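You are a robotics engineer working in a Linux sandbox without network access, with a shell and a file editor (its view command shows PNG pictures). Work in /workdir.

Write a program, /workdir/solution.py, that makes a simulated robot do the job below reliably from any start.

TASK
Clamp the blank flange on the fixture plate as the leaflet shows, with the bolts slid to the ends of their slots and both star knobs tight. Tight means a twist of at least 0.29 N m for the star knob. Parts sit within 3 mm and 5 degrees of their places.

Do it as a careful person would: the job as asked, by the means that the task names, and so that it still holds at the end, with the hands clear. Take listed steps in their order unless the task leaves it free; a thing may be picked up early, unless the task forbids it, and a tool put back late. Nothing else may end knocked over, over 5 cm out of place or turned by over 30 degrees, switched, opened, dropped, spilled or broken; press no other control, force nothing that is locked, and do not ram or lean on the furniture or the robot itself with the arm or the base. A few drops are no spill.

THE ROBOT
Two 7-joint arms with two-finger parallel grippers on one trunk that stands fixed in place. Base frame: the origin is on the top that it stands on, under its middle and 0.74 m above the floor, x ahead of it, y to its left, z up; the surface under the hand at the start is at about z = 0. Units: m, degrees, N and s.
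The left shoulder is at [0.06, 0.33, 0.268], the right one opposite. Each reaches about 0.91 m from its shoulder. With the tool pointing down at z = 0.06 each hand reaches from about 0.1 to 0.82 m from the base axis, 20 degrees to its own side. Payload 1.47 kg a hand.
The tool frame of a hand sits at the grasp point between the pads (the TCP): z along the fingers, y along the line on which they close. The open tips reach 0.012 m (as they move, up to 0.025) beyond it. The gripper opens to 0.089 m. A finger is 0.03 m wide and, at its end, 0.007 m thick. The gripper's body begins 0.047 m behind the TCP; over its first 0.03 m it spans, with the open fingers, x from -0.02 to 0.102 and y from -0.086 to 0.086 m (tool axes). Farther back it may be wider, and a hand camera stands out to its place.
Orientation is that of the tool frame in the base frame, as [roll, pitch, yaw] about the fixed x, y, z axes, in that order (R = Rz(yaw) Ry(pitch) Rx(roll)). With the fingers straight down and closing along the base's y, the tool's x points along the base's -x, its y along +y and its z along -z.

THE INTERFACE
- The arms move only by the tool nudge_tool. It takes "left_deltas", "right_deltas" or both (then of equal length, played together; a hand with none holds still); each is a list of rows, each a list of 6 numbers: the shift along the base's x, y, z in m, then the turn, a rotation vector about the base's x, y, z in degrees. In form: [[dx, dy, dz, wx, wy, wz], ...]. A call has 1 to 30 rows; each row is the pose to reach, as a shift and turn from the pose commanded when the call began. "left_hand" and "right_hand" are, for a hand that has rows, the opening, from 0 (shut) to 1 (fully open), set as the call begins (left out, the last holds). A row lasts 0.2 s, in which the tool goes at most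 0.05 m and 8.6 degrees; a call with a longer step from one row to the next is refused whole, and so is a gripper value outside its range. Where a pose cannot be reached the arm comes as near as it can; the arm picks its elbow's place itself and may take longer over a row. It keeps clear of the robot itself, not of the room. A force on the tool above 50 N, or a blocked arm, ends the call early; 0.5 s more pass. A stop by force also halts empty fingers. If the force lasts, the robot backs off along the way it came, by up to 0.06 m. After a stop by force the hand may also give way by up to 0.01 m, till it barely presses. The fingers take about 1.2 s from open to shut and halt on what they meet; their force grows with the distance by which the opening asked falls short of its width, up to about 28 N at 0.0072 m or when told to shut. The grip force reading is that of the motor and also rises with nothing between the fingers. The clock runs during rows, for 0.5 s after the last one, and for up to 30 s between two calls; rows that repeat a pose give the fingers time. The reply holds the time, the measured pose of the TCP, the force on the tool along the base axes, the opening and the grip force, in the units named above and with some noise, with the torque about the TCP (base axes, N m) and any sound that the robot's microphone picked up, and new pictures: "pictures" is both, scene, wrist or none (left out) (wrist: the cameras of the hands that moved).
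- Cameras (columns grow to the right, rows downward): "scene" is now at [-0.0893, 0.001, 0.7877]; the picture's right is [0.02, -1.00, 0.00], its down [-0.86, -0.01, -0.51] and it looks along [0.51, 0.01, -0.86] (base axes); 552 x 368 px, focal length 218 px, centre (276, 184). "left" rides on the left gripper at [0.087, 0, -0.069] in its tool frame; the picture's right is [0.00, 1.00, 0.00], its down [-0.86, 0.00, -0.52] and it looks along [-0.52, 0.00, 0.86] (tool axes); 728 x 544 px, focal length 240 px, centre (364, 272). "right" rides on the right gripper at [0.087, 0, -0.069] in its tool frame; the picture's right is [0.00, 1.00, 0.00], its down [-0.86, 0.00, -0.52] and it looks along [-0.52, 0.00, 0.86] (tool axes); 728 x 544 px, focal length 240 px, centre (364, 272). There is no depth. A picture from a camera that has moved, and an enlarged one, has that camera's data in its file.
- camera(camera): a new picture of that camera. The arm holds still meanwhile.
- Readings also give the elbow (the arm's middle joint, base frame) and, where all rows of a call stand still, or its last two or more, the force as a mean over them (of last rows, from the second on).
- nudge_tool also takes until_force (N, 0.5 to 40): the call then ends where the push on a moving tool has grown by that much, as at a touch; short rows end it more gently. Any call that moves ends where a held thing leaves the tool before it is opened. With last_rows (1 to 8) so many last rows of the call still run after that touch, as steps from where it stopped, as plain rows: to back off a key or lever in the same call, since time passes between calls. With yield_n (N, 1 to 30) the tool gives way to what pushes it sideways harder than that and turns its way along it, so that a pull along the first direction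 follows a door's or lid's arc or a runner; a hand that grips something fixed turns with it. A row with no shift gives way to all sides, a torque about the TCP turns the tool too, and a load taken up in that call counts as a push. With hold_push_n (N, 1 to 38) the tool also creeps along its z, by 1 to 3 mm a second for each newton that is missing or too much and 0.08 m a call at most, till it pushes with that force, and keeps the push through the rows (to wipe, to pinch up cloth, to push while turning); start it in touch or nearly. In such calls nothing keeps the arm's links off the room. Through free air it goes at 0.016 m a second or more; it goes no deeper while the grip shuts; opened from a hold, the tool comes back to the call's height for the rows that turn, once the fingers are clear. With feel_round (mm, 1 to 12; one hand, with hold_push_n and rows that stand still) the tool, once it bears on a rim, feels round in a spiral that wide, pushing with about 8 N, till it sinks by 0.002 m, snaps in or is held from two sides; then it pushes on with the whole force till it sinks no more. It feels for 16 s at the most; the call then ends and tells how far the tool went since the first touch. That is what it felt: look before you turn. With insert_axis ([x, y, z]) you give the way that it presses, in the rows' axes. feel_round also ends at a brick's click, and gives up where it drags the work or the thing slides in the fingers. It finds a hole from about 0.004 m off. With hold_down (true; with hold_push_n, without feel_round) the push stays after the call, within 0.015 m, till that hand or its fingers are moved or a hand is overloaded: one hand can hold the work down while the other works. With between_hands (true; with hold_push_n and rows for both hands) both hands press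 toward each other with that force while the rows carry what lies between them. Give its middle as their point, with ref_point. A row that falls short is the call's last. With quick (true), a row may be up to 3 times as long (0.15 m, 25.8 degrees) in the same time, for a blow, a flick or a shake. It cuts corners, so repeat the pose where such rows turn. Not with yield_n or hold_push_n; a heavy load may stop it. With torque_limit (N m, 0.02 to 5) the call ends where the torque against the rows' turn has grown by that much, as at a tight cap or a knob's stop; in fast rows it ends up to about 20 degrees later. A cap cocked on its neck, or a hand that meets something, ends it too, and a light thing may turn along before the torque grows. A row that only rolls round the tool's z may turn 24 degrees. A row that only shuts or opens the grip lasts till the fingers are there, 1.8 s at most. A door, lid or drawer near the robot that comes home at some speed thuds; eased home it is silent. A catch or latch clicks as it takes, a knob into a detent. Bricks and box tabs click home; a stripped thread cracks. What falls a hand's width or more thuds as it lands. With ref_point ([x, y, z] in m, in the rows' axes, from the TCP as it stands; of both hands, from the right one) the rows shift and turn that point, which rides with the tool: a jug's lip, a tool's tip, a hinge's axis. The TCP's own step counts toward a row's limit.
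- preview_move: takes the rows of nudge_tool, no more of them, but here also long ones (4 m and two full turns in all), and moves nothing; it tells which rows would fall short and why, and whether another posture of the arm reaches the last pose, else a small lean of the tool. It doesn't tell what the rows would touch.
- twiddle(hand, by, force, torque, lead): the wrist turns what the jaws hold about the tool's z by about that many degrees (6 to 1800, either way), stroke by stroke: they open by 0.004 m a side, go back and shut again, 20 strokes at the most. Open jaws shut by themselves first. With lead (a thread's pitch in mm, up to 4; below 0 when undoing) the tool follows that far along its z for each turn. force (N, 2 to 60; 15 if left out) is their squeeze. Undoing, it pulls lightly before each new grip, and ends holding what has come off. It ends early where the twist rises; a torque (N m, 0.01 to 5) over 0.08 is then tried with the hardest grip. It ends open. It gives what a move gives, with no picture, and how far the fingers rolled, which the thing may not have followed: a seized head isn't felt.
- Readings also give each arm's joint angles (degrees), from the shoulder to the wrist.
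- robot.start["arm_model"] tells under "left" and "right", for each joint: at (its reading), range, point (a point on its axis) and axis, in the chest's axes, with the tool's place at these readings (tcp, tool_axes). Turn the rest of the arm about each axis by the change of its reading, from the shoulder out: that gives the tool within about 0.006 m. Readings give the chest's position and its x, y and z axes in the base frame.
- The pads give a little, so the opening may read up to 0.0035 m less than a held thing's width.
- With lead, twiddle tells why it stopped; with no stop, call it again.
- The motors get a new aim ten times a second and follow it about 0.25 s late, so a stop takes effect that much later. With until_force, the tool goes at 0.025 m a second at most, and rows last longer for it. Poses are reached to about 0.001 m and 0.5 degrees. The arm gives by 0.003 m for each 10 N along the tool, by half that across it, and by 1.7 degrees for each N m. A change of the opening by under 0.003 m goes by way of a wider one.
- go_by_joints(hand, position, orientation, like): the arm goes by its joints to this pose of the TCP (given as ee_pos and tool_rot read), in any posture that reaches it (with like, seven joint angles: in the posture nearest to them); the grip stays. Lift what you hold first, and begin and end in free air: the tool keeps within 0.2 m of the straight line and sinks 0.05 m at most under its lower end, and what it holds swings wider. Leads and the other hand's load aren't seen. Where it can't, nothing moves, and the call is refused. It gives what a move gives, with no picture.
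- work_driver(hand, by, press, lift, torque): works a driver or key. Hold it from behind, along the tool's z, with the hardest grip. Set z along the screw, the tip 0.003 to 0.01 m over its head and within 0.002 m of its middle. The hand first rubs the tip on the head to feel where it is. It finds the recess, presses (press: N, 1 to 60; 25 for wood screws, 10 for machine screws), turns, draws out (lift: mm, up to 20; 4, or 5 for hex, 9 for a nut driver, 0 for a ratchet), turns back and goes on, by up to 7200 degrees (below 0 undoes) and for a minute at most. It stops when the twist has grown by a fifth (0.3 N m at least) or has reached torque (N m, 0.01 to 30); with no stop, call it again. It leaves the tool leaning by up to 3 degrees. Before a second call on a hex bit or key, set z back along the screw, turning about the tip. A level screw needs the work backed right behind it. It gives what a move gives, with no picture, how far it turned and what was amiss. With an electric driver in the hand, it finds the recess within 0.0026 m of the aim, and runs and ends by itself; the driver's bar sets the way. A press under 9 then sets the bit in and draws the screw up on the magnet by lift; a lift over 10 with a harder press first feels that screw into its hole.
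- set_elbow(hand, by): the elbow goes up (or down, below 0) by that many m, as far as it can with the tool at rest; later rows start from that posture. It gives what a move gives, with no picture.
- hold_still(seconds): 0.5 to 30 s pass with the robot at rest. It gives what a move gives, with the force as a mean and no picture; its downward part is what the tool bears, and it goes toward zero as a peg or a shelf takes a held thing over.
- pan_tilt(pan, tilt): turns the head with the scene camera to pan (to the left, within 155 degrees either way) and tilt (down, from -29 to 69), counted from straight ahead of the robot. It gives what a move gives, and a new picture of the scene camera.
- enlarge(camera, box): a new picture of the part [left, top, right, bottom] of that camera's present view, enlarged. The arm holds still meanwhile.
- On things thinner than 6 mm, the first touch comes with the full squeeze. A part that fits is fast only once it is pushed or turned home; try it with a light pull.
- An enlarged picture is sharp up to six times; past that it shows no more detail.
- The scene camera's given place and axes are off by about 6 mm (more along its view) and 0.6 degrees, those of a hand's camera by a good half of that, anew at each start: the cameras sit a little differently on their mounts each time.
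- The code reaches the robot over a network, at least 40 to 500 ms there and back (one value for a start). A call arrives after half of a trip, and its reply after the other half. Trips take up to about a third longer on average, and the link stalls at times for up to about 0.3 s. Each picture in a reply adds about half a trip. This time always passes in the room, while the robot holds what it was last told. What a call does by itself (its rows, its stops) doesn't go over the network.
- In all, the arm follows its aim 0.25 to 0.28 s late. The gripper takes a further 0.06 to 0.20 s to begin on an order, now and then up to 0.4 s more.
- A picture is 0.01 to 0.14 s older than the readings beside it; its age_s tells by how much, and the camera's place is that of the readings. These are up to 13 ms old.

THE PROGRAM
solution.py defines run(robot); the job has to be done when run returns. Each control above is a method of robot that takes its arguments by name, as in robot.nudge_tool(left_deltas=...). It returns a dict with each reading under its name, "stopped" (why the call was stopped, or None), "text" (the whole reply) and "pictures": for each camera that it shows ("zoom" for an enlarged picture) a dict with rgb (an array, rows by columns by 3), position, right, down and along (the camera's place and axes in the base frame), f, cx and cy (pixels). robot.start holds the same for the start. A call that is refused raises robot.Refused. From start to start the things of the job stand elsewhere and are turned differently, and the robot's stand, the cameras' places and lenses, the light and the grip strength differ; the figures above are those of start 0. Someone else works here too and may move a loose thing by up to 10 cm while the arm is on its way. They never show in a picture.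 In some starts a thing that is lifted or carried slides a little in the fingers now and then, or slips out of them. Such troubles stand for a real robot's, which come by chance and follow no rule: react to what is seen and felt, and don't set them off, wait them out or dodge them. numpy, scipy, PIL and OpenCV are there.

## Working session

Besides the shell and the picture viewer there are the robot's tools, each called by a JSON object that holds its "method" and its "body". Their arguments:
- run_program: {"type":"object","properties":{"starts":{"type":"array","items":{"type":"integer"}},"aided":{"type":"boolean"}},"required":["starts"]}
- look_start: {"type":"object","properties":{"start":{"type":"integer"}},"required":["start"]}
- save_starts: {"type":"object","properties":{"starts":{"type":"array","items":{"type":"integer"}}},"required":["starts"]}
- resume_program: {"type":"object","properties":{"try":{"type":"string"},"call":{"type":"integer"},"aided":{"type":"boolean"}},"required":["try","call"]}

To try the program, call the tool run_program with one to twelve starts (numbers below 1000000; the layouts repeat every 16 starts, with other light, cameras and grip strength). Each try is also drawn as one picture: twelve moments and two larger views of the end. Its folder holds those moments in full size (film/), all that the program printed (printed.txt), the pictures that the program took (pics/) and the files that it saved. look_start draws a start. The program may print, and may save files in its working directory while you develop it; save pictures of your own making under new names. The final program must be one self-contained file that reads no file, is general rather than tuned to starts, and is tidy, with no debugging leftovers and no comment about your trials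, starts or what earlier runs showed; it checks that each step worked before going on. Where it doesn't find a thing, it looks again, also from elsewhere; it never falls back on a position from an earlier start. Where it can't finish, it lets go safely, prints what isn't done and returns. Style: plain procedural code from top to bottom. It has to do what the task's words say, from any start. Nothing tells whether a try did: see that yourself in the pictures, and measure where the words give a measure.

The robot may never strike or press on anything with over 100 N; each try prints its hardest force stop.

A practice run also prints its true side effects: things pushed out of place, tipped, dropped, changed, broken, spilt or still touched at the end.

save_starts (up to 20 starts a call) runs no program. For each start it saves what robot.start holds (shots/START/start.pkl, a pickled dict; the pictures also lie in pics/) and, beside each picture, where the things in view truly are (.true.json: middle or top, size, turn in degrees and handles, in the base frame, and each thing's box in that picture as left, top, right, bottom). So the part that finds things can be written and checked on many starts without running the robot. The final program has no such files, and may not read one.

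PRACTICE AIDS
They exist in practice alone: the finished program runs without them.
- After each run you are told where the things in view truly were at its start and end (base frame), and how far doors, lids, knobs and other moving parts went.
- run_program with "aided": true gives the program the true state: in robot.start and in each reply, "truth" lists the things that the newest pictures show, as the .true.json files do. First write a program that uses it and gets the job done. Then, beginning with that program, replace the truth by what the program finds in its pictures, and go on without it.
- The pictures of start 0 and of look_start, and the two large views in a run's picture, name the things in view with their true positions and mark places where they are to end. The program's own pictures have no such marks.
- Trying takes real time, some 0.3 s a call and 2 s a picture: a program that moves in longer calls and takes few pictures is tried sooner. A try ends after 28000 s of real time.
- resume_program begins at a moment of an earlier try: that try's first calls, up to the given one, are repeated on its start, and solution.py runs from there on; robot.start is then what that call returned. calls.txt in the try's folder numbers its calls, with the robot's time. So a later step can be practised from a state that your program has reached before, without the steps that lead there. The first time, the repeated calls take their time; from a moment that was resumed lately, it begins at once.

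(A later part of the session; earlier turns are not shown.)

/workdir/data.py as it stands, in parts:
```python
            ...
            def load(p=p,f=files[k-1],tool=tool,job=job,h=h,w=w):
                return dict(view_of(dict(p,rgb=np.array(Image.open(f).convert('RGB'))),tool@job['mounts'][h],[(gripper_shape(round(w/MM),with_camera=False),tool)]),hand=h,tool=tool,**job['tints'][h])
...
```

```bash
cd /workdir && sed -n '/DROPPED washer/,$p' runs/024_start280/debug.txt | cut -c1-220 | head -120; echo ------; sed -n '/DROPPED washer/,$p' runs/024_start278/debug.txt | cut -c1-220 | head -120
```

```text
[484] DROPPED washer [([0.282, 0.036, 0.026], 90, 165.0), ([0.165, -0.174, 0.004], 0, -30.0)]
[484] check_hold raises Trouble the washer is not where it was
[484] try_step raises Trouble the washer is not where it was
[491] detect nothing
[491] detect nothing
[491] find_again last [0.2846 0.0407 0.135 ]
[521] detect nothing
[521] detect washer(0.507,0.175,90) 0.64
[533] measure_on_plate washer score 0.26 [0.3402 0.2069 0.068 ] err [ 58.2 170.9  46. ] yaw -0.0 tilt 0.0/90
[533] measure_on_plate washer score 0.26 [0.3399 0.2069 0.068 ] err [ 57.9 170.9  46. ] yaw -0.0 tilt 0.0/90
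[533] measure_on_plate washer score 0.44 [0.3525 0.232  0.0476] err [ 74.5 195.8  21.6] yaw -0.2 tilt 90.0/90
[533] measure_on_plate washer score 0.44 [0.3526 0.232  0.0476] err [ 74.6 195.9  21.6] yaw -0.4 tilt 90.0/90
[533] measure_on_plate washer score 0.46 [0.355  0.0358 0.0476] err [77.  -0.3 21.6] yaw -0.3 tilt 90.0/90
[533] measure_on_plate washer score 0.46 [0.355  0.0358 0.0476] err [77.  -0.3 21.6] yaw 0.0 tilt 90.0/90
[533] measure_on_plate washer score 0.37 [0.3416 0.1211 0.076 ] err [59.6 85.1 54. ] yaw -0.1 tilt 0.0/90
[533] measure_on_plate washer score 0.37 [0.3416 0.1213 0.076 ] err [59.6 85.3 54. ] yaw -0.1 tilt 0.0/90
[533] measure_on_plate washer score 0.37 [0.3415 0.1215 0.076 ] err [59.5 85.5 54. ] yaw -0.2 tilt 0.0/90
[533] measure_on_plate washer score 0.36 [0.3416 0.121  0.076 ] err [59.6 85.  54. ] yaw -0.3 tilt 0.0/90
[540] measure_on_plate washer score 0.18 [0.355  0.0358 0.0476] err [77.  -0.3 21.6] yaw 0.0 tilt 90.0/90
[547] measure_on_plate washer score 0.19 [0.355  0.0358 0.0476] err [77.  -0.3 21.6] yaw -0.3 tilt 90.0/90
[547] search_plate missing 1
[578] detect nothing
[578] detect washer(0.494,0.011,90) 0.53
[594] measure_on_plate washer score 0.25 [0.3402 0.2069 0.068 ] err [ 58.2 170.9  46. ] yaw -0.0 tilt 0.0/90
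[594] measure_on_plate washer score 0.23 [0.3399 0.2069 0.068 ] err [ 57.9 170.9  46. ] yaw -0.0 tilt 0.0/90
[594] measure_on_plate washer score 0.51 [0.3527 0.2316 0.0476] err [ 74.7 195.8  21.6] yaw 0.4 tilt 90.0/90
[594] measure_on_plate washer score 0.24 [0.3612 0.232  0.0476] err [ 75.3 195.2  21.6] yaw 0.1 tilt 90.0/90
[594] measure_on_plate washer score 0.46 [0.3551 0.0355 0.0476] err [77.1 -0.6 21.6] yaw -0.3 tilt 90.0/90
[594] measure_on_plate washer score 0.46 [0.3551 0.0355 0.0476] err [77.1 -0.6 21.6] yaw -0.3 tilt 90.0/90
[594] measure_on_plate washer score 0.34 [0.2762 0.2111 0.0256] err [ -5.5 179.1  -0.4] yaw 0.3 tilt 90.0/90
[594] measure_on_plate washer score 0.00 [0.3153 0.0587 0.034 ] err [33.3 22.7 12. ] yaw 0.0 tilt 0.0/90
[594] measure_on_plate washer score 0.33 [0.3421 0.1205 0.076 ] err [60.1 84.5 54. ] yaw -0.3 tilt 0.0/90
[594] measure_on_plate washer score 0.33 [0.3406 0.1221 0.076 ] err [58.6 86.1 54. ] yaw -0.1 tilt 0.0/90
[604] measure_on_plate washer score 0.41 [0.3533 0.224  0.0476] err [ 75.3 188.2  21.6] yaw 0.2 tilt 90.0/90
[611] measure_on_plate washer score 0.07 [0.3551 0.0355 0.0476] err [77.1 -0.6 21.6] yaw -0.3 tilt 90.0/90
[611] search_plate missing 1
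[611] try_step raises Stuck a washer is not to be found
[611] fit_part raises Stuck a washer is not to be found
------
[334] DROPPED washer [([0.398, 0.203, 0.038], 0, 53.0), ([0.226, -0.124, 0.004], 0, 56.0)]
[334] check_hold raises Trouble the washer is not where it was
[334] try_step raises Trouble the washer is not where it was
[345] detect nothing
[345] detect washer(0.502,0.080,90) 0.62
[351] find_again last [0.398  0.2032 0.1367]
[378] detect nothing
[378] detect washer(0.048,0.005,90) 0.36
[393] measure_on_plate washer score 0.78 [0.3977 0.2036 0.034 ] err [-0.3  0.6 -0. ] yaw 0.0 tilt 0.0/0
[393] measure_on_plate washer score 0.78 [0.3976 0.2036 0.034 ] err [-0.4  0.6 -0. ] yaw -0.3 tilt 0.0/0
[393] measure_on_plate washer score 0.22 [0.34   0.1575 0.068 ] err [-58.  -45.5  34. ] yaw 0.0 tilt 0.0/0
[393] measure_on_plate washer score 0.22 [0.3401 0.1575 0.068 ] err [-57.9 -45.5  34. ] yaw 0.0 tilt 0.0/0
[393] measure_on_plate washer score 0.77 [0.3977 0.2036 0.034 ] err [-0.3  0.6 -0. ] yaw 0.1 tilt 0.0/0
[393] measure_on_plate washer score 0.33 [0.3627 0.1828 0.0476] err [-39.2 -20.9   9.6] yaw 0.3 tilt 90.0/0
[393] measure_on_plate washer score 0.42 [0.3963 0.0592 0.034 ] err [  -1.7 -143.8    0. ] yaw 0.0 tilt 0.0/0
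[393] measure_on_plate washer score 0.28 [0.3626 0.1806 0.0476] err [-39.3 -23.2   9.6] yaw -0.3 tilt 90.0/0
[393] measure_on_plate washer score 0.42 [ 0.3553 -0.014   0.0476] err [133.3 109.9  43.6] yaw 0.1 tilt 90.0/0
[393] measure_on_plate washer score 0.42 [ 0.3553 -0.014   0.0476] err [133.3 109.9  43.6] yaw -0.5 tilt 90.0/0
[404] measure_on_plate washer score 0.95 [0.3977 0.2031 0.034 ] err [-0.3  0.1 -0. ] yaw -0.2 tilt 0.0/0
[404] search_plate missing 0
[404] plan_step left cost 1.1 relay None open 0.042 at [0.3977 0.2031 0.034 ] pitch 0 yaw -90
[408] measure_on_plate washer score 0.91 [0.3978 0.2031 0.034 ] err [-0.2  0.1 -0. ] yaw 0.1 tilt 0.0/0
[408] confirm True 1.41 moved [ 0.1 -0.  -0. ] err [-0.2  0.1 -0. ] yaw 0.1 tilt 0.0/0
[412] feel_down z 0.058 F [-1.7  0.3  0.8] True
[413] take width 0.0275 z 0.0593 F [-0.7 -0.7  2.9]
[415] measure_hold change [-0.1 -0.   0.5] [-0.   0.1 -0. ] err [ 0.6 -0.4  0.3] yaw -0.2 tilt 0.2/0
[418] measure_hold change [-0.   0.1  0. ] [0.  0.1 0. ] err [ 0.  -0.3  0.8] yaw 0.2 tilt 0.1/0
[421] push_to left [ 0.2 -0.4 -3.1] F [-1.2 -0.4  0.3] stop
[421] lower True off [-0.2 -0.2  0.5]
[424] measure_on_plate washer score 0.92 [0.3402 0.1577 0.068 ] err [ 0.2 -0.3 -0. ] yaw 0.4 tilt 0.0/0
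[424] measure_on_plate bolt score 0.00 [0.3401 0.1575 0.012 ] err [ 0.1  0.5 -0. ] yaw 1.5 tilt 0.0/0
[424] check_seat [0.1 0.2 0. ]
[424] ===== washer -1 t 822.8
[424] plan_step left cost 1.0 relay None open 0.042 at [ 0.2256 -0.1233 -0.    ] pitch 0 yaw -90
[429] confirm True 1.43 moved [-0.2 -0.4  0. ] err [-0.6  0.3 -0. ] yaw -0.4 tilt 0.0/0
[433] feel_down z 0.0242 F [-0.3  0.3 -0.7] True
[434] take width 0.0281 z 0.0253 F [0.7 1.  2.5]
[436] measure_hold change [-0.  0.  0.] [-0.   0.1 -0. ] err [-0.2 -0.6  0.7] yaw 0.2 tilt 0.2/0
[439] measure_hold change [-0.  0.  0.] [-0.   0.1 -0. ] err [ 0.3 -0.3  1.6] yaw 0.4 tilt 0.1/0
[442] push_to left [ 0.3 -0.2 -4.1] F [ 0.2 -0.3  0.9] stop
[442] lower True off [0.3 0.5 1. ]
[445] measure_on_plate washer score 0.92 [ 0.3401 -0.0163  0.068 ] err [ 0.1 -0.3  0. ] yaw 0.1 tilt 0.0/0
[445] measure_on_plate bolt score 0.00 [ 0.3401 -0.0168  0.012 ] err [0.1 0.2 0. ] yaw 0.6 tilt 0.0/0
[445] check_seat [-0.   0.2  0. ]
[445] ===== knob 1 t 855.3
[445] plan_step right cost 1.0 relay None open 0.059 at [ 0.4246 -0.3795 -0.    ] pitch 0 yaw 90
[451] confirm True 1.17 moved [-0.3  0.6  0. ] err [ 0.3  1.1 -0.4] yaw 0.3 tilt 0.0/0
[455] take width 0.0452 z 0.0378 F [ 0.4  0.1 -0.2]
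[457] measure_hold change [-0.1 -0.  -0.6] [-0.  -0.   0.2] err [ 1.5  0.6 -0. ] yaw 0.1 tilt 0.2/0
[461] measure_hold change [0. 0. 0.] [-0.  -0.2 -0. ] err [ 0.4  0.4 -1. ] yaw -0.1 tilt 0.2/0
[464] push_to left [ 0.   0.  -4.7] F [ 0.6 -0.7 -0.1] stop
[464] lower True off [-0.4  0.6  0.7]
[510]    stop nudge_tool {'torque_limit': 0.12} stopped in row 4 (right hand): the torque grew by the amount asked; the commanded pose is now the measured one []
[528] screw_tight z 0.0764 M [-0.03  0.03  0.47]
[531] measure_on_plate knob score 0.77 [0.3393 0.1576 0.076 ] err [ 0.3  0.6 -0.4] yaw -0.2 tilt 0.0/0
[531] check_seat [-0.7  0.1  0. ]
[531] ===== knob -1 t 1001.5
[531] plan_step right cost 0.9 relay None open 0.059 at [ 0.1232 -0.0781 -0.    ] pitch 0 yaw 30
[535] confirm True 1.24 moved [ 0.1 -0.1  0. ] err [ 0.3 -0.2 -0.4] yaw 0.3 tilt 0.0/0
[539] take width 0.0454 z 0.037 F [0.  0.1 0.8]
[541] measure_hold change [-0.1  0.  -0.1] [-0.  -0.1  0.1] err [-0.2  0.1 -0.1] yaw 0.0 tilt 0.0/1
[544] measure_hold change [ 0.   0.1 -0.1] [-0.  -0.1 -0.1] err [ 0.3  0.  -0.3] yaw 0.0 tilt 0.4/1
[547] push_to left [ 0.5 -0.9 -4.4] F [-0.7 -0.8 -0.3] stop
[547] lower True off [-0.7  0.8  0.2]
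[593]    stop nudge_tool {'torque_limit': 0.12} stopped in row 8 (right hand): the torque grew by the amount asked; the commanded pose is now the measured one []
[605] screw_tight z 0.0765 M [-0.01 -0.06  0.49]
[608] measure_on_plate knob score 0.81 [ 0.3398 -0.0168  0.076 ] err [ 0.8  0.2 -0.4] yaw 1.1 tilt 0.0/0
[608] check_seat [-0.4 -0.3  0. ]
[608] ===== knob 1 t 1134.5
[612] measure_on_plate knob score 0.83 [0.3387 0.1576 0.076 ] err [-0.3  0.6 -0.4] yaw -0.2 tilt 0.0/0
[612] confirm True 1.13 moved [-0.7  0.   0. ] err [-0.3  0.6 -0.4] yaw -0.2 tilt 0.0/0
[616] take width 0.045 z 0.1135 F [ 2.5  0.5 -0.6]
[616] take_in_place right cost 0.4
[618] screw_tight z 0.0764 M [ 0.08 -0.19  0.54]
[621] measure_on_plate knob score 0.79 [0.3391 0.1573 0.076 ] err [ 0.1  0.3 -0.4] yaw 0.4 tilt 0.0/0
[621] check_seat [-0.9 -0.2  0. ]
```

```bash
cd /workdir && cat > t37.py <<'E'
import pickle,glob,numpy as np
np.set_printoptions(precision=3,suppress=True,linewidth=200)
ok,bad=[],[]
for f in sorted(glob.glob('runs/0[12]*/log.pkl')):
    if int(f[5:8])<16: continue
    L=pickle.load(open(f,'rb'))
    for n,kw,r in L:
        if n=='go_by_joints' and 'like' in kw:
            (bad if 'refused' in r else ok).append((f[5:-8],kw['hand'],np.array(kw['position']),np.array(kw['like']),r.get('refused','')))
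print(len(ok),len(bad))
seen=set()
for f,h,p,l,t in bad:
    k=(f,h,tuple((l/4).round()))
    if k in seen: continue
    seen.add(k); print(f,h,p,l.round(),t[:60])
A=np.array([o[3] for o in ok])
print('low j6 accepted')
for o in sorted(ok,key=lambda o:o[3][5])[:40]: print(o[0],o[1],o[2],o[3].round())
E
python3 t37.py | cut -c1-170 | head -170
```

```text
2358 298
019_start257 left [ 0.24  -0.267  0.321] [ 73.  34.   0.  54.  -0.  92. -17.] it found no way there; nothing moved
019_start257 left [ 0.245 -0.286  0.146] [ 73.  39.   0.  76.   0.  66. -17.] it found no way there; nothing moved
019_start257 left [ 0.245 -0.286  0.1  ] [ 73.  41.   0.  79.   0.  60. -17.] it found no way there; nothing moved
019_start257 left [ 0.245 -0.286  0.181] [ 73.  37.   0.  72.  -0.  71. -17.] it found no way there; nothing moved
019_start259 left [ 0.195 -0.189  0.244] [ 75.  12.   0.  99.   0.  69. -15.] it found no way there; nothing moved
024_start272 left [0.296 0.07  0.139] [ 76. -15.   0. 163. -84.  58. 143.] it found no way there; nothing moved
024_start272 left [0.326 0.07  0.086] [ 69.  -1.   0. 160. -98.  55. 156.] it found no way there; nothing moved
024_start272 left [ 0.194 -0.019  0.139] [  39.    7.    0.  138.   56.   77. -146.] it found no way there; nothing moved
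024_start274 right [0.298 0.043 0.165] [ 67.  -6.   0. 140. -43.  42. -81.] it found no way there; nothing moved
024_start274 right [0.306 0.043 0.135] [ 65.  -2.   0. 140. -47.  38. -77.] it found no way there; nothing moved
024_start274 right [0.32  0.043 0.082] [ 62.   7.   0. 139. -57.  32. -69.] it found no way there; nothing moved
024_start274 right [ 0.18  -0.009  0.052] [ 74.  16.   0. 128.  -9.  65. -10.] it found no way there; nothing moved
024_start274 right [0.18  0.013 0.135] [ 75.  10.   0. 120.  -7.  79. -11.] it found no way there; nothing moved
024_start274 right [0.18  0.021 0.165] [ 76.   9.   0. 116.  -7.  84. -12.] it found no way there; nothing moved
024_start274 right [ 0.17  -0.012  0.052] [ 82.  11.   0. 135. -21.  59. -23.] it found no way there; nothing moved
024_start274 right [0.159 0.007 0.135] [ 84.   4.   0. 128. -18.  73. -27.] it found no way there; nothing moved
024_start274 right [0.155 0.014 0.165] [ 85.   2.   0. 125. -17.  79. -28.] it found no way there; nothing moved
024_start274 right [ 0.223 -0.03   0.135] [ 48.  -1.   0. 135.  23.  69.  35.] it found no way there; nothing moved
024_start274 right [ 0.231 -0.03   0.165] [ 47.  -3.   0. 132.  22.  74.  36.] it found no way there; nothing moved
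024_start274 right [ 0.24 -0.03  0.2 ] [ 45.  -5.   0. 128.  21.  80.  37.] it found no way there; nothing moved
024_start274 right [ 0.232 -0.03   0.166] [ 46.  -3.   0. 132.  22.  74.  36.] it found no way there; nothing moved
024_start274 right [0.302 0.042 0.135] [ 66.  -2.   0. 141. -47.  39. -77.] it found no way there; nothing moved
024_start274 right [0.303 0.042 0.135] [ 66.  -2.   0. 141. -47.  38. -77.] it found no way there; nothing moved
024_start274 right [ 0.18  -0.006  0.052] [ 74.  16.   0. 128.  -9.  65. -10.] it found no way there; nothing moved
024_start274 right [ 0.234 -0.029  0.165] [ 47.  -3.   0. 132.  22.  74.  36.] it found no way there; nothing moved
024_start274 right [0.297 0.043 0.166] [ 68.  -6.   0. 139. -43.  43. -81.] it found no way there; nothing moved
024_start274 right [ 0.202 -0.03   0.052] [ 52.   8.   0. 141.  29.  54.  30.] it found no way there; nothing moved
024_start280 left [ 0.276 -0.117  0.248] [ 85.  15.   0. 104. -46.  85. 124.] it found no way there; nothing moved
024_start280 left [ 0.242 -0.133  0.328] [ 89.  14.   0.  92. -44.  97. 119.] it found no way there; nothing moved
low j6 accepted
024_start274 left [0.367 0.784 0.157] [ 15.  20. -71. 133. -53.  10.  54.]
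016_start136 right [0.31  0.053 0.17 ] [ 57. -10.   0. 149.  -0.  17.   0.]
016_start238 right [0.299 0.01  0.17 ] [ 55. -19.   0. 157.   0.  17.  -0.]
016_start221 right [0.306 0.003 0.17 ] [ 54. -19.   0. 157.  -0.  17.   0.]
016_start153 right [0.292 0.008 0.17 ] [ 56. -20.   0. 158.  -0.  18.   0.]
016_start170 left [ 0.295 -0.161  0.17 ] [ 64.   5.   0. 131.   0.  19.  -0.]
016_start187 left [0.295 0.029 0.17 ] [ 52. -27.   0. 163.   0.  19.  -0.]
023_start272 left [0.433 0.199 0.208] [ 25. -31.  -9. 162.  53.  19. -80.]
016_start255 left [0.298 0.035 0.17 ] [ 51. -28.   0. 163.  -0.  19.   0.]
016_start204 left [0.289 0.028 0.17 ] [ 53. -28.   0. 163.  -0.  19.   0.]
024_start278 left [ 0.34  -0.052  0.082] [ 53.   8.   0. 139.  37.  20. 109.]
024_start280 left [0.32  0.12  0.089] [ 42. -18.   0. 167. -68.  21. -75.]
024_start272 right [ 0.419 -0.123  0.234] [ 34. -30.  -8. 158.  61.  22. -33.]
022_start271 left [ 0.341 -0.152  0.083] [ 59.  20.   0. 123.  28.  22. 124.]
023_start278 right [0.272 0.153 0.118] [ 65.  11.   0. 130.  21.  23. 137.]
016_start255 right [ 0.295 -0.078  0.17 ] [ 47. -37.   0. 169.  -0.  23.   0.]
024_start274 left [ 0.363 -0.129  0.327] [ 59. -11.   0. 130. -61.  24.  76.]
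016_start187 right [ 0.29  -0.084  0.17 ] [ 47. -40.   0. 170.  -0.  24.   0.]
016_start204 right [ 0.284 -0.086  0.17 ] [ 47. -41.   0. 171.   0.  25.  -0.]
024_start278 left [0.318 0.07  0.088] [ 50. -10.   0. 159. -65.  25. -71.]
024_start274 left [0.423 0.306 0.103] [  4. -13.   0. 158.  -1.  26.   5.]
024_start272 left [ 0.135 -0.048  0.036] [ 79.   7.   0. 147.  -0.  27.  63.]
016_start221 left [0.295 0.114 0.17 ] [ 43. -45.   0. 173.  -0.  27.   0.]
024_start280 left [ 0.46  -0.22   0.065] [50. 40.  0. 98. 81. 27. 69.]
023_start280 left [0.14  0.039 0.051] [ 75. -10.   0. 163.   0.  28.  15.]
022_start270 right [0.34  0.158 0.129] [ 58.  15.   0. 121.  22.  29. 130.]
022_start271 left [ 0.341 -0.143  0.136] [ 57.  12.   0. 123.  22.  29. 129.]
016_start238 left [0.287 0.122 0.17 ] [ 42. -50.   0. 175.   0.  29.  -0.]
024_start280 left [0.415 0.568 0.037] [-34.  12.   0. 138.  -0.  30. -91.]
024_start278 left [ 0.341 -0.039  0.143] [ 50.  -2.   0. 140.  26.  30. 118.]
024_start274 left [ 0.248 -0.06   0.037] [ 64.  13.   0. 137.   0.  30.  27.]
016_start153 left [0.28  0.121 0.17 ] [ 43. -51.   0. 176.  -0.  30.   0.]
024_start280 left [ 0.46  -0.186  0.148] [ 47.  26.   0. 107.  71.  31.  79.]
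024_start272 right [ 0.468 -0.425  0.04 ] [-12.  11.   0. 139. -10.  31. 103.]
023_start278 right [0.272 0.144 0.171] [ 64.   3.   0. 129.  17.  31. 140.]
022_start271 left [ 0.339 -0.137  0.153] [ 57.  10.   0. 124.  21.  31. 130.]
024_start280 left [0.17  0.682 0.175] [-41. -36. -32. 163. -64.  32.   7.]
024_start280 left [0.302 0.121 0.143] [ 50. -35.   0. 170. -45.  33. -94.]
024_start272 right [ 0.32  -0.228  0.09 ] [ 22. -28.   0. 170.  -1.  33.   8.]
024_start278 left [ 0.34  -0.037  0.165] [ 49.  -5.   0. 139.  24.  33. 120.]
```

```bash
cd /workdir && sed -n '/DROPPED post/,/===== flange/p' runs/024_start272/debug.txt | cut -c1-200 | head -130
```

```text
[168] DROPPED post [([0.328, 0.303, 0.012], 90, 87.0), ([0.194, 0.296, 0.02], 0, -94.0)]
[168] check_hold raises Trouble the post is not where it was
[168] try_step raises Trouble the post is not where it was
[175] detect post(0.471,0.384,0) 0.38
[180] detect post(0.348,0.302,90) 0.62
[185] find_again last [0.3806 0.2938 0.0901]
[185] plan_step left cost 5.6 relay None open 0.038 at [ 0.1938  0.296  -0.    ] pitch 20 yaw -90
[189] confirm True 1.30 moved [-0.4 -0.6  0. ] err [-0.6 -0.6 -0.6] yaw 0.4 tilt 0.0/0
[193] take width 0.0239 z 0.0414 F [-0.1  0.2 -0.6]
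[195] measure_hold change [-0.1  0.3 -0.1] [-0.  0. -0.] err [-1.7 -0.1 -0.1] yaw 0.0 tilt 0.3/0
[199] measure_hold change [ 0.  0. -0.] [-0.  0. -0.] err [ 0.3  1.4 -0.7] yaw -0.1 tilt 0.0/0
[202] push_to left [  0.   -0.1 -14.1] F [ 0.2 -0.1  0.5] stop
[203]    stop nudge_tool {'hold_push_n': 7, 'feel_round': 4, 'insert_axis': [0, 0, -1]} None []
[203] lower True off [-0.3  0.9  0.5]
[206] measure_on_plate post score 0.00 [0.3397 0.1991 0.022 ] err [-0.3  1.1 -0.6] yaw 0.4 tilt 0.0/0
[212] measure_on_plate post score 0.86 [0.3397 0.1982 0.022 ] err [-0.3  0.2 -0.6] yaw 0.3 tilt 0.0/0
[212] check_seat [-0.3  0.1  0. ]
[212] ===== post -1 t 504.6
[212] plan_step left cost 18.0 relay True open 0.038 at [0.3483 0.3012 0.0116] pitch 90 yaw -16
[217] confirm True 1.22 moved [-0.7  0.4  0. ] err [ 0.3 -0.6 -0.4] yaw -0.0 tilt 90.0/90
[221] feel_down z 0.0246 F [-0.7  0.5  0.9] True
[222] take width 0.0233 z 0.0253 F [-0.1  0.5  2.3]
[224] measure_hold change [ 0.   0.2 -0.5] [-0. -0. -0.] err [ 0.  -0.1  1.2] yaw -0.3 tilt 89.8/90
[228] measure_hold change [-0.2  0.2 -0.8] [-0.   2.9  0.2] err [0.1 0.1 0.9] yaw -0.2 tilt 92.8/90
[229] push_to left [ 0.1  0.2 -6.7] F [-1.4  0.8  1. ] stop
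[231] plan_step left cost 17.8 relay True open 0.038 at [ 0.1588 -0.0554  0.0116] pitch 90 yaw -56
[235] confirm True 0.97 moved [ 2.1  6.9 -0. ] err [ 0.2 -0.4 -0.4] yaw 0.1 tilt 90.0/90
[235] take raises Trouble the post has shifted
[235] try_step raises Trouble the post has shifted
[235] plan_step left cost 17.8 relay True open 0.038 at [ 0.1609 -0.0485  0.0116] pitch 90 yaw -56
[239] confirm True 0.91 moved [-0.3 -0.1 -0. ] err [-0.1 -0.5 -0.4] yaw -0.1 tilt 90.0/90
[243] feel_down z 0.0245 F [-0.8 -0.1  0.1] True
[244] take width 0.023 z 0.0253 F [0.1 1.  2.2]
[246] measure_hold change [-0.5  0.2 -0. ] [0.  0.1 0.1] err [-0.6  0.5  0.3] yaw -0.2 tilt 90.1/90
[250] measure_hold change [-0.   0.2 -0.1] [0.  0.2 0.1] err [-0.4 -0.   0.2] yaw -0.3 tilt 90.1/90
[251] push_to left [ 0.7  0.  -5.9] F [-0.4  0.5  0.5] stop
[253] plan_step right cost 12.9 relay None open 0.038 at [ 0.311  -0.186   0.0116] pitch 30 yaw 90
[262] confirm True 0.81 moved [ 0.1 -0.1  0. ] err [ 0.4  0.  -0.4] yaw -0.1 tilt 90.0/90
[266] take width 0.0237 z 0.0331 F [-0.6 -0.4  0.1]
[268] measure_hold change [ 0.7 -0.3  0.2] [ 0.2  0.1 -0.1] err [ 0.7 -0.6  0. ] yaw 0.2 tilt 90.0/90
[272] measure_hold change [ 0. -0. -0.] [0. 0. 0.] err [-0.4 -0.9 -0.6] yaw 0.2 tilt 0.1/0
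[275] push_to left [-0.7 -0.1 -4.3] F [-0.4  0.2  1. ] stop
[275] lower True off [-0.2 -0.1  0.4]
[278] measure_on_plate post score 0.00 [ 0.34  -0.058  0.022] err [-0.   0.  -0.6] yaw -0.3 tilt 0.0/0
[284] measure_on_plate post score 0.87 [ 0.3399 -0.0577  0.022 ] err [-0.1  0.3 -0.6] yaw -0.2 tilt 0.0/0
[284] check_seat [-0.3  0.1  0. ]
[284] ===== plug 1 t 647.0
[284] plan_step right cost 0.7 relay None open 0.043 at [0.1767 0.086  0.    ] pitch 0 yaw 45
[289] confirm True 1.46 moved [-0.9 -0.1  0. ] err [-1.2 -0.1  0. ] yaw 0.4 tilt 0.0/0
[293] take width 0.0291 z 0.0491 F [0.6 0.2 0.7]
[295] measure_hold change [-0.1 -0.2 -0. ] [-0.  -0.1  0. ] err [-0.8 -0.4  0.1] yaw -0.3 tilt 0.2/0
[299] DROPPED plug [([0.17, 0.062, 0.015], 90, 169.0)]
[299] check_hold raises Trouble the plug is not where it was
[299] try_step raises Trouble the plug is not where it was
[306] detect nothing
[306] detect plug(0.174,0.085,90) 0.83
[306] find_again last [0.1795 0.1029 0.0904]
[306] plan_step left cost 11.4 relay None open 0.043 at [0.1743 0.0849 0.0147] pitch 60 yaw 0
[314] confirm True 1.20 moved [-0.   1.9  0. ] err [-0.4  2.3 -0.3] yaw 0.3 tilt 90.0/90
[318] feel_down z 0.0282 F [-0.7  0.5  0.7] True
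[319] take width 0.0293 z 0.0292 F [ 0.2 -0.6  1.8]
[321] measure_hold change [0.4 0.1 0.4] [0.1 0.1 0.1] err [ 0.2  1.8 -0.1] yaw -0.2 tilt 90.2/90
[323]    REFUSED go_by_joints left [0.296 0.07  0.139] [ 76. -15.   0. 163. -84.  58. 143.] it found no way there; nothing moved
[324]    REFUSED go_by_joints left [0.296 0.07  0.139] [ 76. -15.   0. 163. -84.  58. 143.] it found no way there; nothing moved
[326]    REFUSED go_by_joints left [0.296 0.07  0.139] [ 76. -15.   0. 163. -84.  58. 143.] it found no way there; nothing moved
[328]    REFUSED go_by_joints left [0.326 0.07  0.086] [ 69.  -1.   0. 160. -98.  55. 156.] it found no way there; nothing moved
[329]    REFUSED go_by_joints left [0.326 0.07  0.086] [ 69.  -1.   0. 160. -98.  55. 156.] it found no way there; nothing moved
[330]    REFUSED go_by_joints left [0.326 0.07  0.086] [ 69.  -1.   0. 160. -98.  55. 156.] it found no way there; nothing moved
[330] lower raises Trouble there is no way for the plug
[330] try_step raises Trouble there is no way for the plug
[331]    REFUSED go_by_joints left [ 0.194 -0.019  0.139] [  39.    7.    0.  138.   56.   77. -146.] it found no way there; nothing moved
[332]    REFUSED go_by_joints left [ 0.194 -0.019  0.139] [  39.    7.    0.  138.   56.   77. -146.] it found no way there; nothing moved
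[336] measure_hold change [0.1 0.  0. ] [ 0.   0.1 -0. ] err [ 0.8  0.3 -0.9] yaw 0.0 tilt 0.1/0
[337] push_to left [ 0.  -0.  -3.5] F [0.4 0.  0.3] stop
[339] put_away done
[339] plan_step left cost 0.6 relay None open 0.043 at [ 0.1402 -0.05    0.    ] pitch 0 yaw -45
[345] confirm True 1.41 moved [-1.3  0.4  0. ] err [-1.1  0.4  0. ] yaw -0.3 tilt 0.0/0
[349] take width 0.0293 z 0.0485 F [-0.1  0.5 -0.7]
[351] measure_hold change [ 0.   0.2 -0.5] [0. 0. 0.] err [0.4 0.4 0. ] yaw 0.5 tilt 0.2/0
[355] measure_hold change [0.1 0.1 0. ] [ 0.  0. -0.] err [-0.6  0.3  0.2] yaw 0.1 tilt 0.1/0
[358] push_to left [ -0.3   0.5 -16.7] F [-0.4  0.2 -3. ] stop
[359]    stop nudge_tool {'hold_push_n': 7, 'feel_round': 4, 'insert_axis': [0, 0, -1]} stopped in row 3 (left hand): it sank and bears again, or is held from two sides; the commanded pose is now the 
[359] lower True off [-1.   0.4  0.4]
[362] measure_on_plate plug score 0.95 [0.3394 0.0705 0.02  ] err [-0.6  0.5  0. ] yaw 0.2 tilt 0.0/0
[362] check_seat [-0.7  0.4  0. ]
[362] ===== flange 1 t 784.2
```

```bash
cd /workdir && cat > t38.py <<'E'
import pickle,glob,numpy as np,sys
np.set_printoptions(precision=3,suppress=True,linewidth=200)
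L=pickle.load(open(sys.argv[1]+'/log.pkl','rb'))
for i in range(int(sys.argv[2]),int(sys.argv[3])):
    n,kw,r=L[i]
    if 'refused' in r: print(i,n,'REF',np.round(kw['position'],3),np.round(kw['orientation']),np.round(kw['like']));continue
    if 'right_joint angles' in r: print(i,n,r['right_ee_pos'],r['right_tool_rot'],r['right_joint angles'],'| L',r['left_ee_pos'],r['left_joint angles'])
E
python3 t38.py runs/024_start274 231 280; python3 -c "
import pickle
L=pickle.load(open('runs/024_start274/log.pkl','rb'))
print(L[0][2]['arm_model']['right']['range'])"
```

```text
231 nudge_tool [0.1637, -0.7158, 0.3296] [180.0, -0.1, -75.0] [-74.3, -15.5, -0.6, 116.3, -0.2, 79.1, 0.2] | L [0.2484, -0.0595, 0.0256] [62.4, 15.2, 1.6, 136.5, -0.9, 28.7, 27.5]
232 nudge_tool [0.1637, -0.7158, 0.3295] [180.0, -0.1, -75.0] [-74.3, -15.5, -0.6, 116.3, -0.2, 79.1, 0.2] | L [0.2483, -0.0601, 0.0756] [62.0, 7.8, 2.2, 135.5, -0.5, 37.0, 27.3]
233 nudge_tool [0.1637, -0.7158, 0.3295] [180.0, -0.1, -75.0] [-74.3, -15.5, -0.6, 116.3, -0.2, 79.1, 0.2] | L [0.2483, -0.0602, 0.0755] [62.0, 7.9, 2.2, 135.5, -0.5, 37.0, 27.3]
234 go_by_joints [0.1637, -0.7158, 0.3295] [180.0, -0.1, -75.0] [-74.3, -15.5, -0.6, 116.3, -0.2, 79.1, 0.2] | L [0.2489, -0.06, 0.1492] [61.3, -0.8, 2.9, 131.6, 0.0, 49.4, 26.8]
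235 go_by_joints [0.1637, -0.7158, 0.3295] [180.0, -0.1, -75.0] [-74.3, -15.5, -0.6, 116.3, -0.2, 79.1, 0.2] | L [0.4864, 0.3699, 0.2388] [-5.1, -8.0, -0.1, 123.8, -0.3, 64.4, 13.8]
236 go_by_joints [0.1639, -0.7157, 0.3295] [180.0, -0.1, -75.0] [-74.3, -15.5, -0.6, 116.3, -0.2, 79.1, 0.2] | L [0.1631, 0.715, 0.3304] [-74.8, -15.7, -0.1, 116.3, -0.1, 79.3, 0.0]
237 go_by_joints [0.4302, -0.3398, 0.2009] [150.5, -10.2, -57.1] [0.6, 1.4, 10.1, 120.4, -19.5, 83.5, 77.2] | L [0.1635, 0.715, 0.3297] [-74.7, -15.7, -0.2, 116.4, 0.0, 79.1, 0.1]
238 go_by_joints [0.1761, -0.0057, 0.1202] [-179.8, -59.9, -37.9] [94.9, 18.3, 1.6, 124.5, -38.7, 88.2, 154.7] | L [0.1634, 0.7151, 0.3297] [-74.7, -15.6, -0.2, 116.4, 0.0, 79.1, 0.1]
239 go_by_joints [0.2026, -0.0245, 0.0627] [179.9, -60.0, -37.4] [92.2, 23.6, 0.1, 128.9, -42.7, 79.1, 158.8] | L [0.1635, 0.7151, 0.3297] [-74.7, -15.7, -0.2, 116.4, 0.0, 79.1, 0.1]
242 nudge_tool [0.2209, -0.0382, 0.0502] [179.8, -60.1, -37.7] [90.5, 24.1, -1.2, 131.2, -44.8, 76.2, 159.6] | L [0.1635, 0.715, 0.3297] [-74.7, -15.7, -0.2, 116.4, 0.0, 79.1, 0.1]
243 nudge_tool [0.2403, -0.0535, 0.0364] [-179.6, -59.8, -38.3] [88.8, 24.5, -2.8, 134.1, -47.8, 72.3, 161.1] | L [0.1635, 0.715, 0.3297] [-74.7, -15.7, -0.2, 116.4, 0.0, 79.1, 0.1]
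244 nudge_tool [0.2442, -0.057, 0.0321] [179.7, -60.1, -37.6] [88.4, 25.2, -3.0, 134.3, -48.4, 71.8, 161.2] | L [0.1635, 0.715, 0.3297] [-74.7, -15.7, -0.2, 116.4, 0.0, 79.1, 0.1]
245 nudge_tool [0.2441, -0.057, 0.032] [179.7, -60.2, -37.6] [88.4, 25.2, -3.0, 134.3, -48.4, 71.8, 161.2] | L [0.1635, 0.715, 0.3297] [-74.7, -15.7, -0.2, 116.4, 0.0, 79.1, 0.1]
246 nudge_tool [0.2347, -0.0513, 0.0489] [179.6, -60.1, -37.6] [89.2, 22.9, -2.0, 133.9, -46.7, 74.5, 159.8] | L [0.1635, 0.715, 0.3297] [-74.7, -15.7, -0.2, 116.4, 0.0, 79.1, 0.1]
248 go_by_joints [0.1856, -0.0128, 0.1568] [-180.0, -60.2, -38.2] [93.1, 13.0, 2.6, 125.4, -39.2, 91.9, 151.7] | L [0.1634, 0.715, 0.3297] [-74.7, -15.7, -0.2, 116.4, 0.0, 79.1, 0.1]
249 go_by_joints REF [0.298 0.043 0.165] [180.  30. 180.] [ 67.  -6.   0. 140. -43.  42. -81.]
250 go_by_joints REF [0.306 0.043 0.135] [180.  30. 180.] [ 65.  -2.   0. 140. -47.  38. -77.]
251 go_by_joints REF [0.306 0.043 0.135] [180.  30. 180.] [ 65.  -2.   0. 140. -47.  38. -77.]
252 go_by_joints REF [0.298 0.043 0.165] [180.  30. 180.] [ 67.  -6.   0. 140. -43.  42. -81.]
253 go_by_joints REF [0.298 0.043 0.165] [180.  30. 180.] [ 67.  -6.   0. 140. -43.  42. -81.]
254 go_by_joints [0.17, -0.0001, 0.192] [-180.0, -60.2, -38.2] [94.2, 11.5, 3.9, 120.8, -37.8, 97.7, 149.3] | L [0.1635, 0.715, 0.3297] [-74.7, -15.7, -0.2, 116.4, 0.0, 79.1, 0.1]
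255 go_by_joints REF [0.32  0.043 0.082] [180.  30. 180.] [ 62.   7.   0. 139. -57.  32. -69.]
256 go_by_joints REF [ 0.18  -0.009  0.052] [180.  30.  90.] [ 74.  16.   0. 128.  -9.  65. -10.]
257 go_by_joints REF [ 0.18  -0.009  0.052] [180.  30.  90.] [ 74.  16.   0. 128.  -9.  65. -10.]
258 go_by_joints REF [0.18  0.013 0.135] [180.  30.  90.] [ 75.  10.   0. 120.  -7.  79. -11.]
259 go_by_joints REF [0.18  0.013 0.135] [180.  30.  90.] [ 75.  10.   0. 120.  -7.  79. -11.]
260 go_by_joints REF [ 0.18  -0.009  0.052] [180.  30.  90.] [ 74.  16.   0. 128.  -9.  65. -10.]
261 go_by_joints REF [0.18  0.021 0.165] [180.  30.  90.] [ 76.   9.   0. 116.  -7.  84. -12.]
262 go_by_joints REF [ 0.17  -0.012  0.052] [180.  30. 120.] [ 82.  11.   0. 135. -21.  59. -23.]
263 go_by_joints REF [ 0.17  -0.012  0.052] [180.  30. 120.] [ 82.  11.   0. 135. -21.  59. -23.]
264 go_by_joints REF [0.159 0.007 0.135] [180.  30. 120.] [ 84.   4.   0. 128. -18.  73. -27.]
265 go_by_joints REF [0.159 0.007 0.135] [180.  30. 120.] [ 84.   4.   0. 128. -18.  73. -27.]
266 go_by_joints REF [ 0.17  -0.012  0.052] [180.  30. 120.] [ 82.  11.   0. 135. -21.  59. -23.]
267 go_by_joints REF [0.155 0.014 0.165] [180.  30. 120.] [ 85.   2.   0. 125. -17.  79. -28.]
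268 go_by_joints REF [ 0.223 -0.03   0.135] [180.  30.  -0.] [ 48.  -1.   0. 135.  23.  69.  35.]
269 go_by_joints REF [ 0.223 -0.03   0.135] [180.  30.  -0.] [ 48.  -1.   0. 135.  23.  69.  35.]
270 go_by_joints REF [ 0.231 -0.03   0.165] [180.  30.  -0.] [ 47.  -3.   0. 132.  22.  74.  36.]
271 go_by_joints REF [ 0.231 -0.03   0.165] [180.  30.  -0.] [ 47.  -3.   0. 132.  22.  74.  36.]
272 go_by_joints REF [ 0.24 -0.03  0.2 ] [180.  30.  -0.] [ 45.  -5.   0. 128.  21.  80.  37.]
273 go_by_joints REF [ 0.24 -0.03  0.2 ] [180.  30.  -0.] [ 45.  -5.   0. 128.  21.  80.  37.]
274 go_by_joints [0.2439, -0.0569, 0.0432] [-179.9, -60.1, -38.0] [86.3, 23.2, -0.7, 134.7, -48.7, 73.5, 160.8] | L [0.1636, 0.715, 0.3297] [-74.7, -15.7, -0.2, 116.4, 0.0, 79.1, 0.1]
275 go_by_joints [0.2441, -0.0568, 0.0436] [-179.9, -60.1, -38.1] [86.2, 23.1, -0.7, 134.7, -48.7, 73.5, 160.8] | L [0.1635, 0.715, 0.3297] [-74.7, -15.7, -0.2, 116.4, 0.0, 79.1, 0.1]
277 nudge_tool [0.2447, -0.0571, 0.0319] [-179.9, -60.2, -38.1] [86.1, 25.2, -0.8, 134.3, -49.2, 72.4, 161.9] | L [0.1635, 0.715, 0.3297] [-74.7, -15.7, -0.2, 116.4, -0.1, 79.1, 0.1]
278 nudge_tool [0.2447, -0.0572, 0.0318] [-179.9, -60.2, -38.1] [86.1, 25.2, -0.8, 134.3, -49.2, 72.4, 161.9] | L [0.1635, 0.715, 0.3297] [-74.7, -15.7, -0.2, 116.4, -0.1, 79.1, 0.1]
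279 nudge_tool [0.2293, -0.0462, 0.072] [-179.9, -60.1, -38.1] [87.3, 19.6, 1.0, 133.5, -45.9, 77.9, 158.3] | L [0.1635, 0.7151, 0.3297] [-74.7, -15.7, -0.2, 116.4, 0.0, 79.1, 0.1]
[[-175.0, 175.0], [-116.0, 118.0], [-175.0, 175.0], [-3.0, 181.0], [-175.0, 175.0], [-95.0, 178.0], [-175.0, 175.0]]
```

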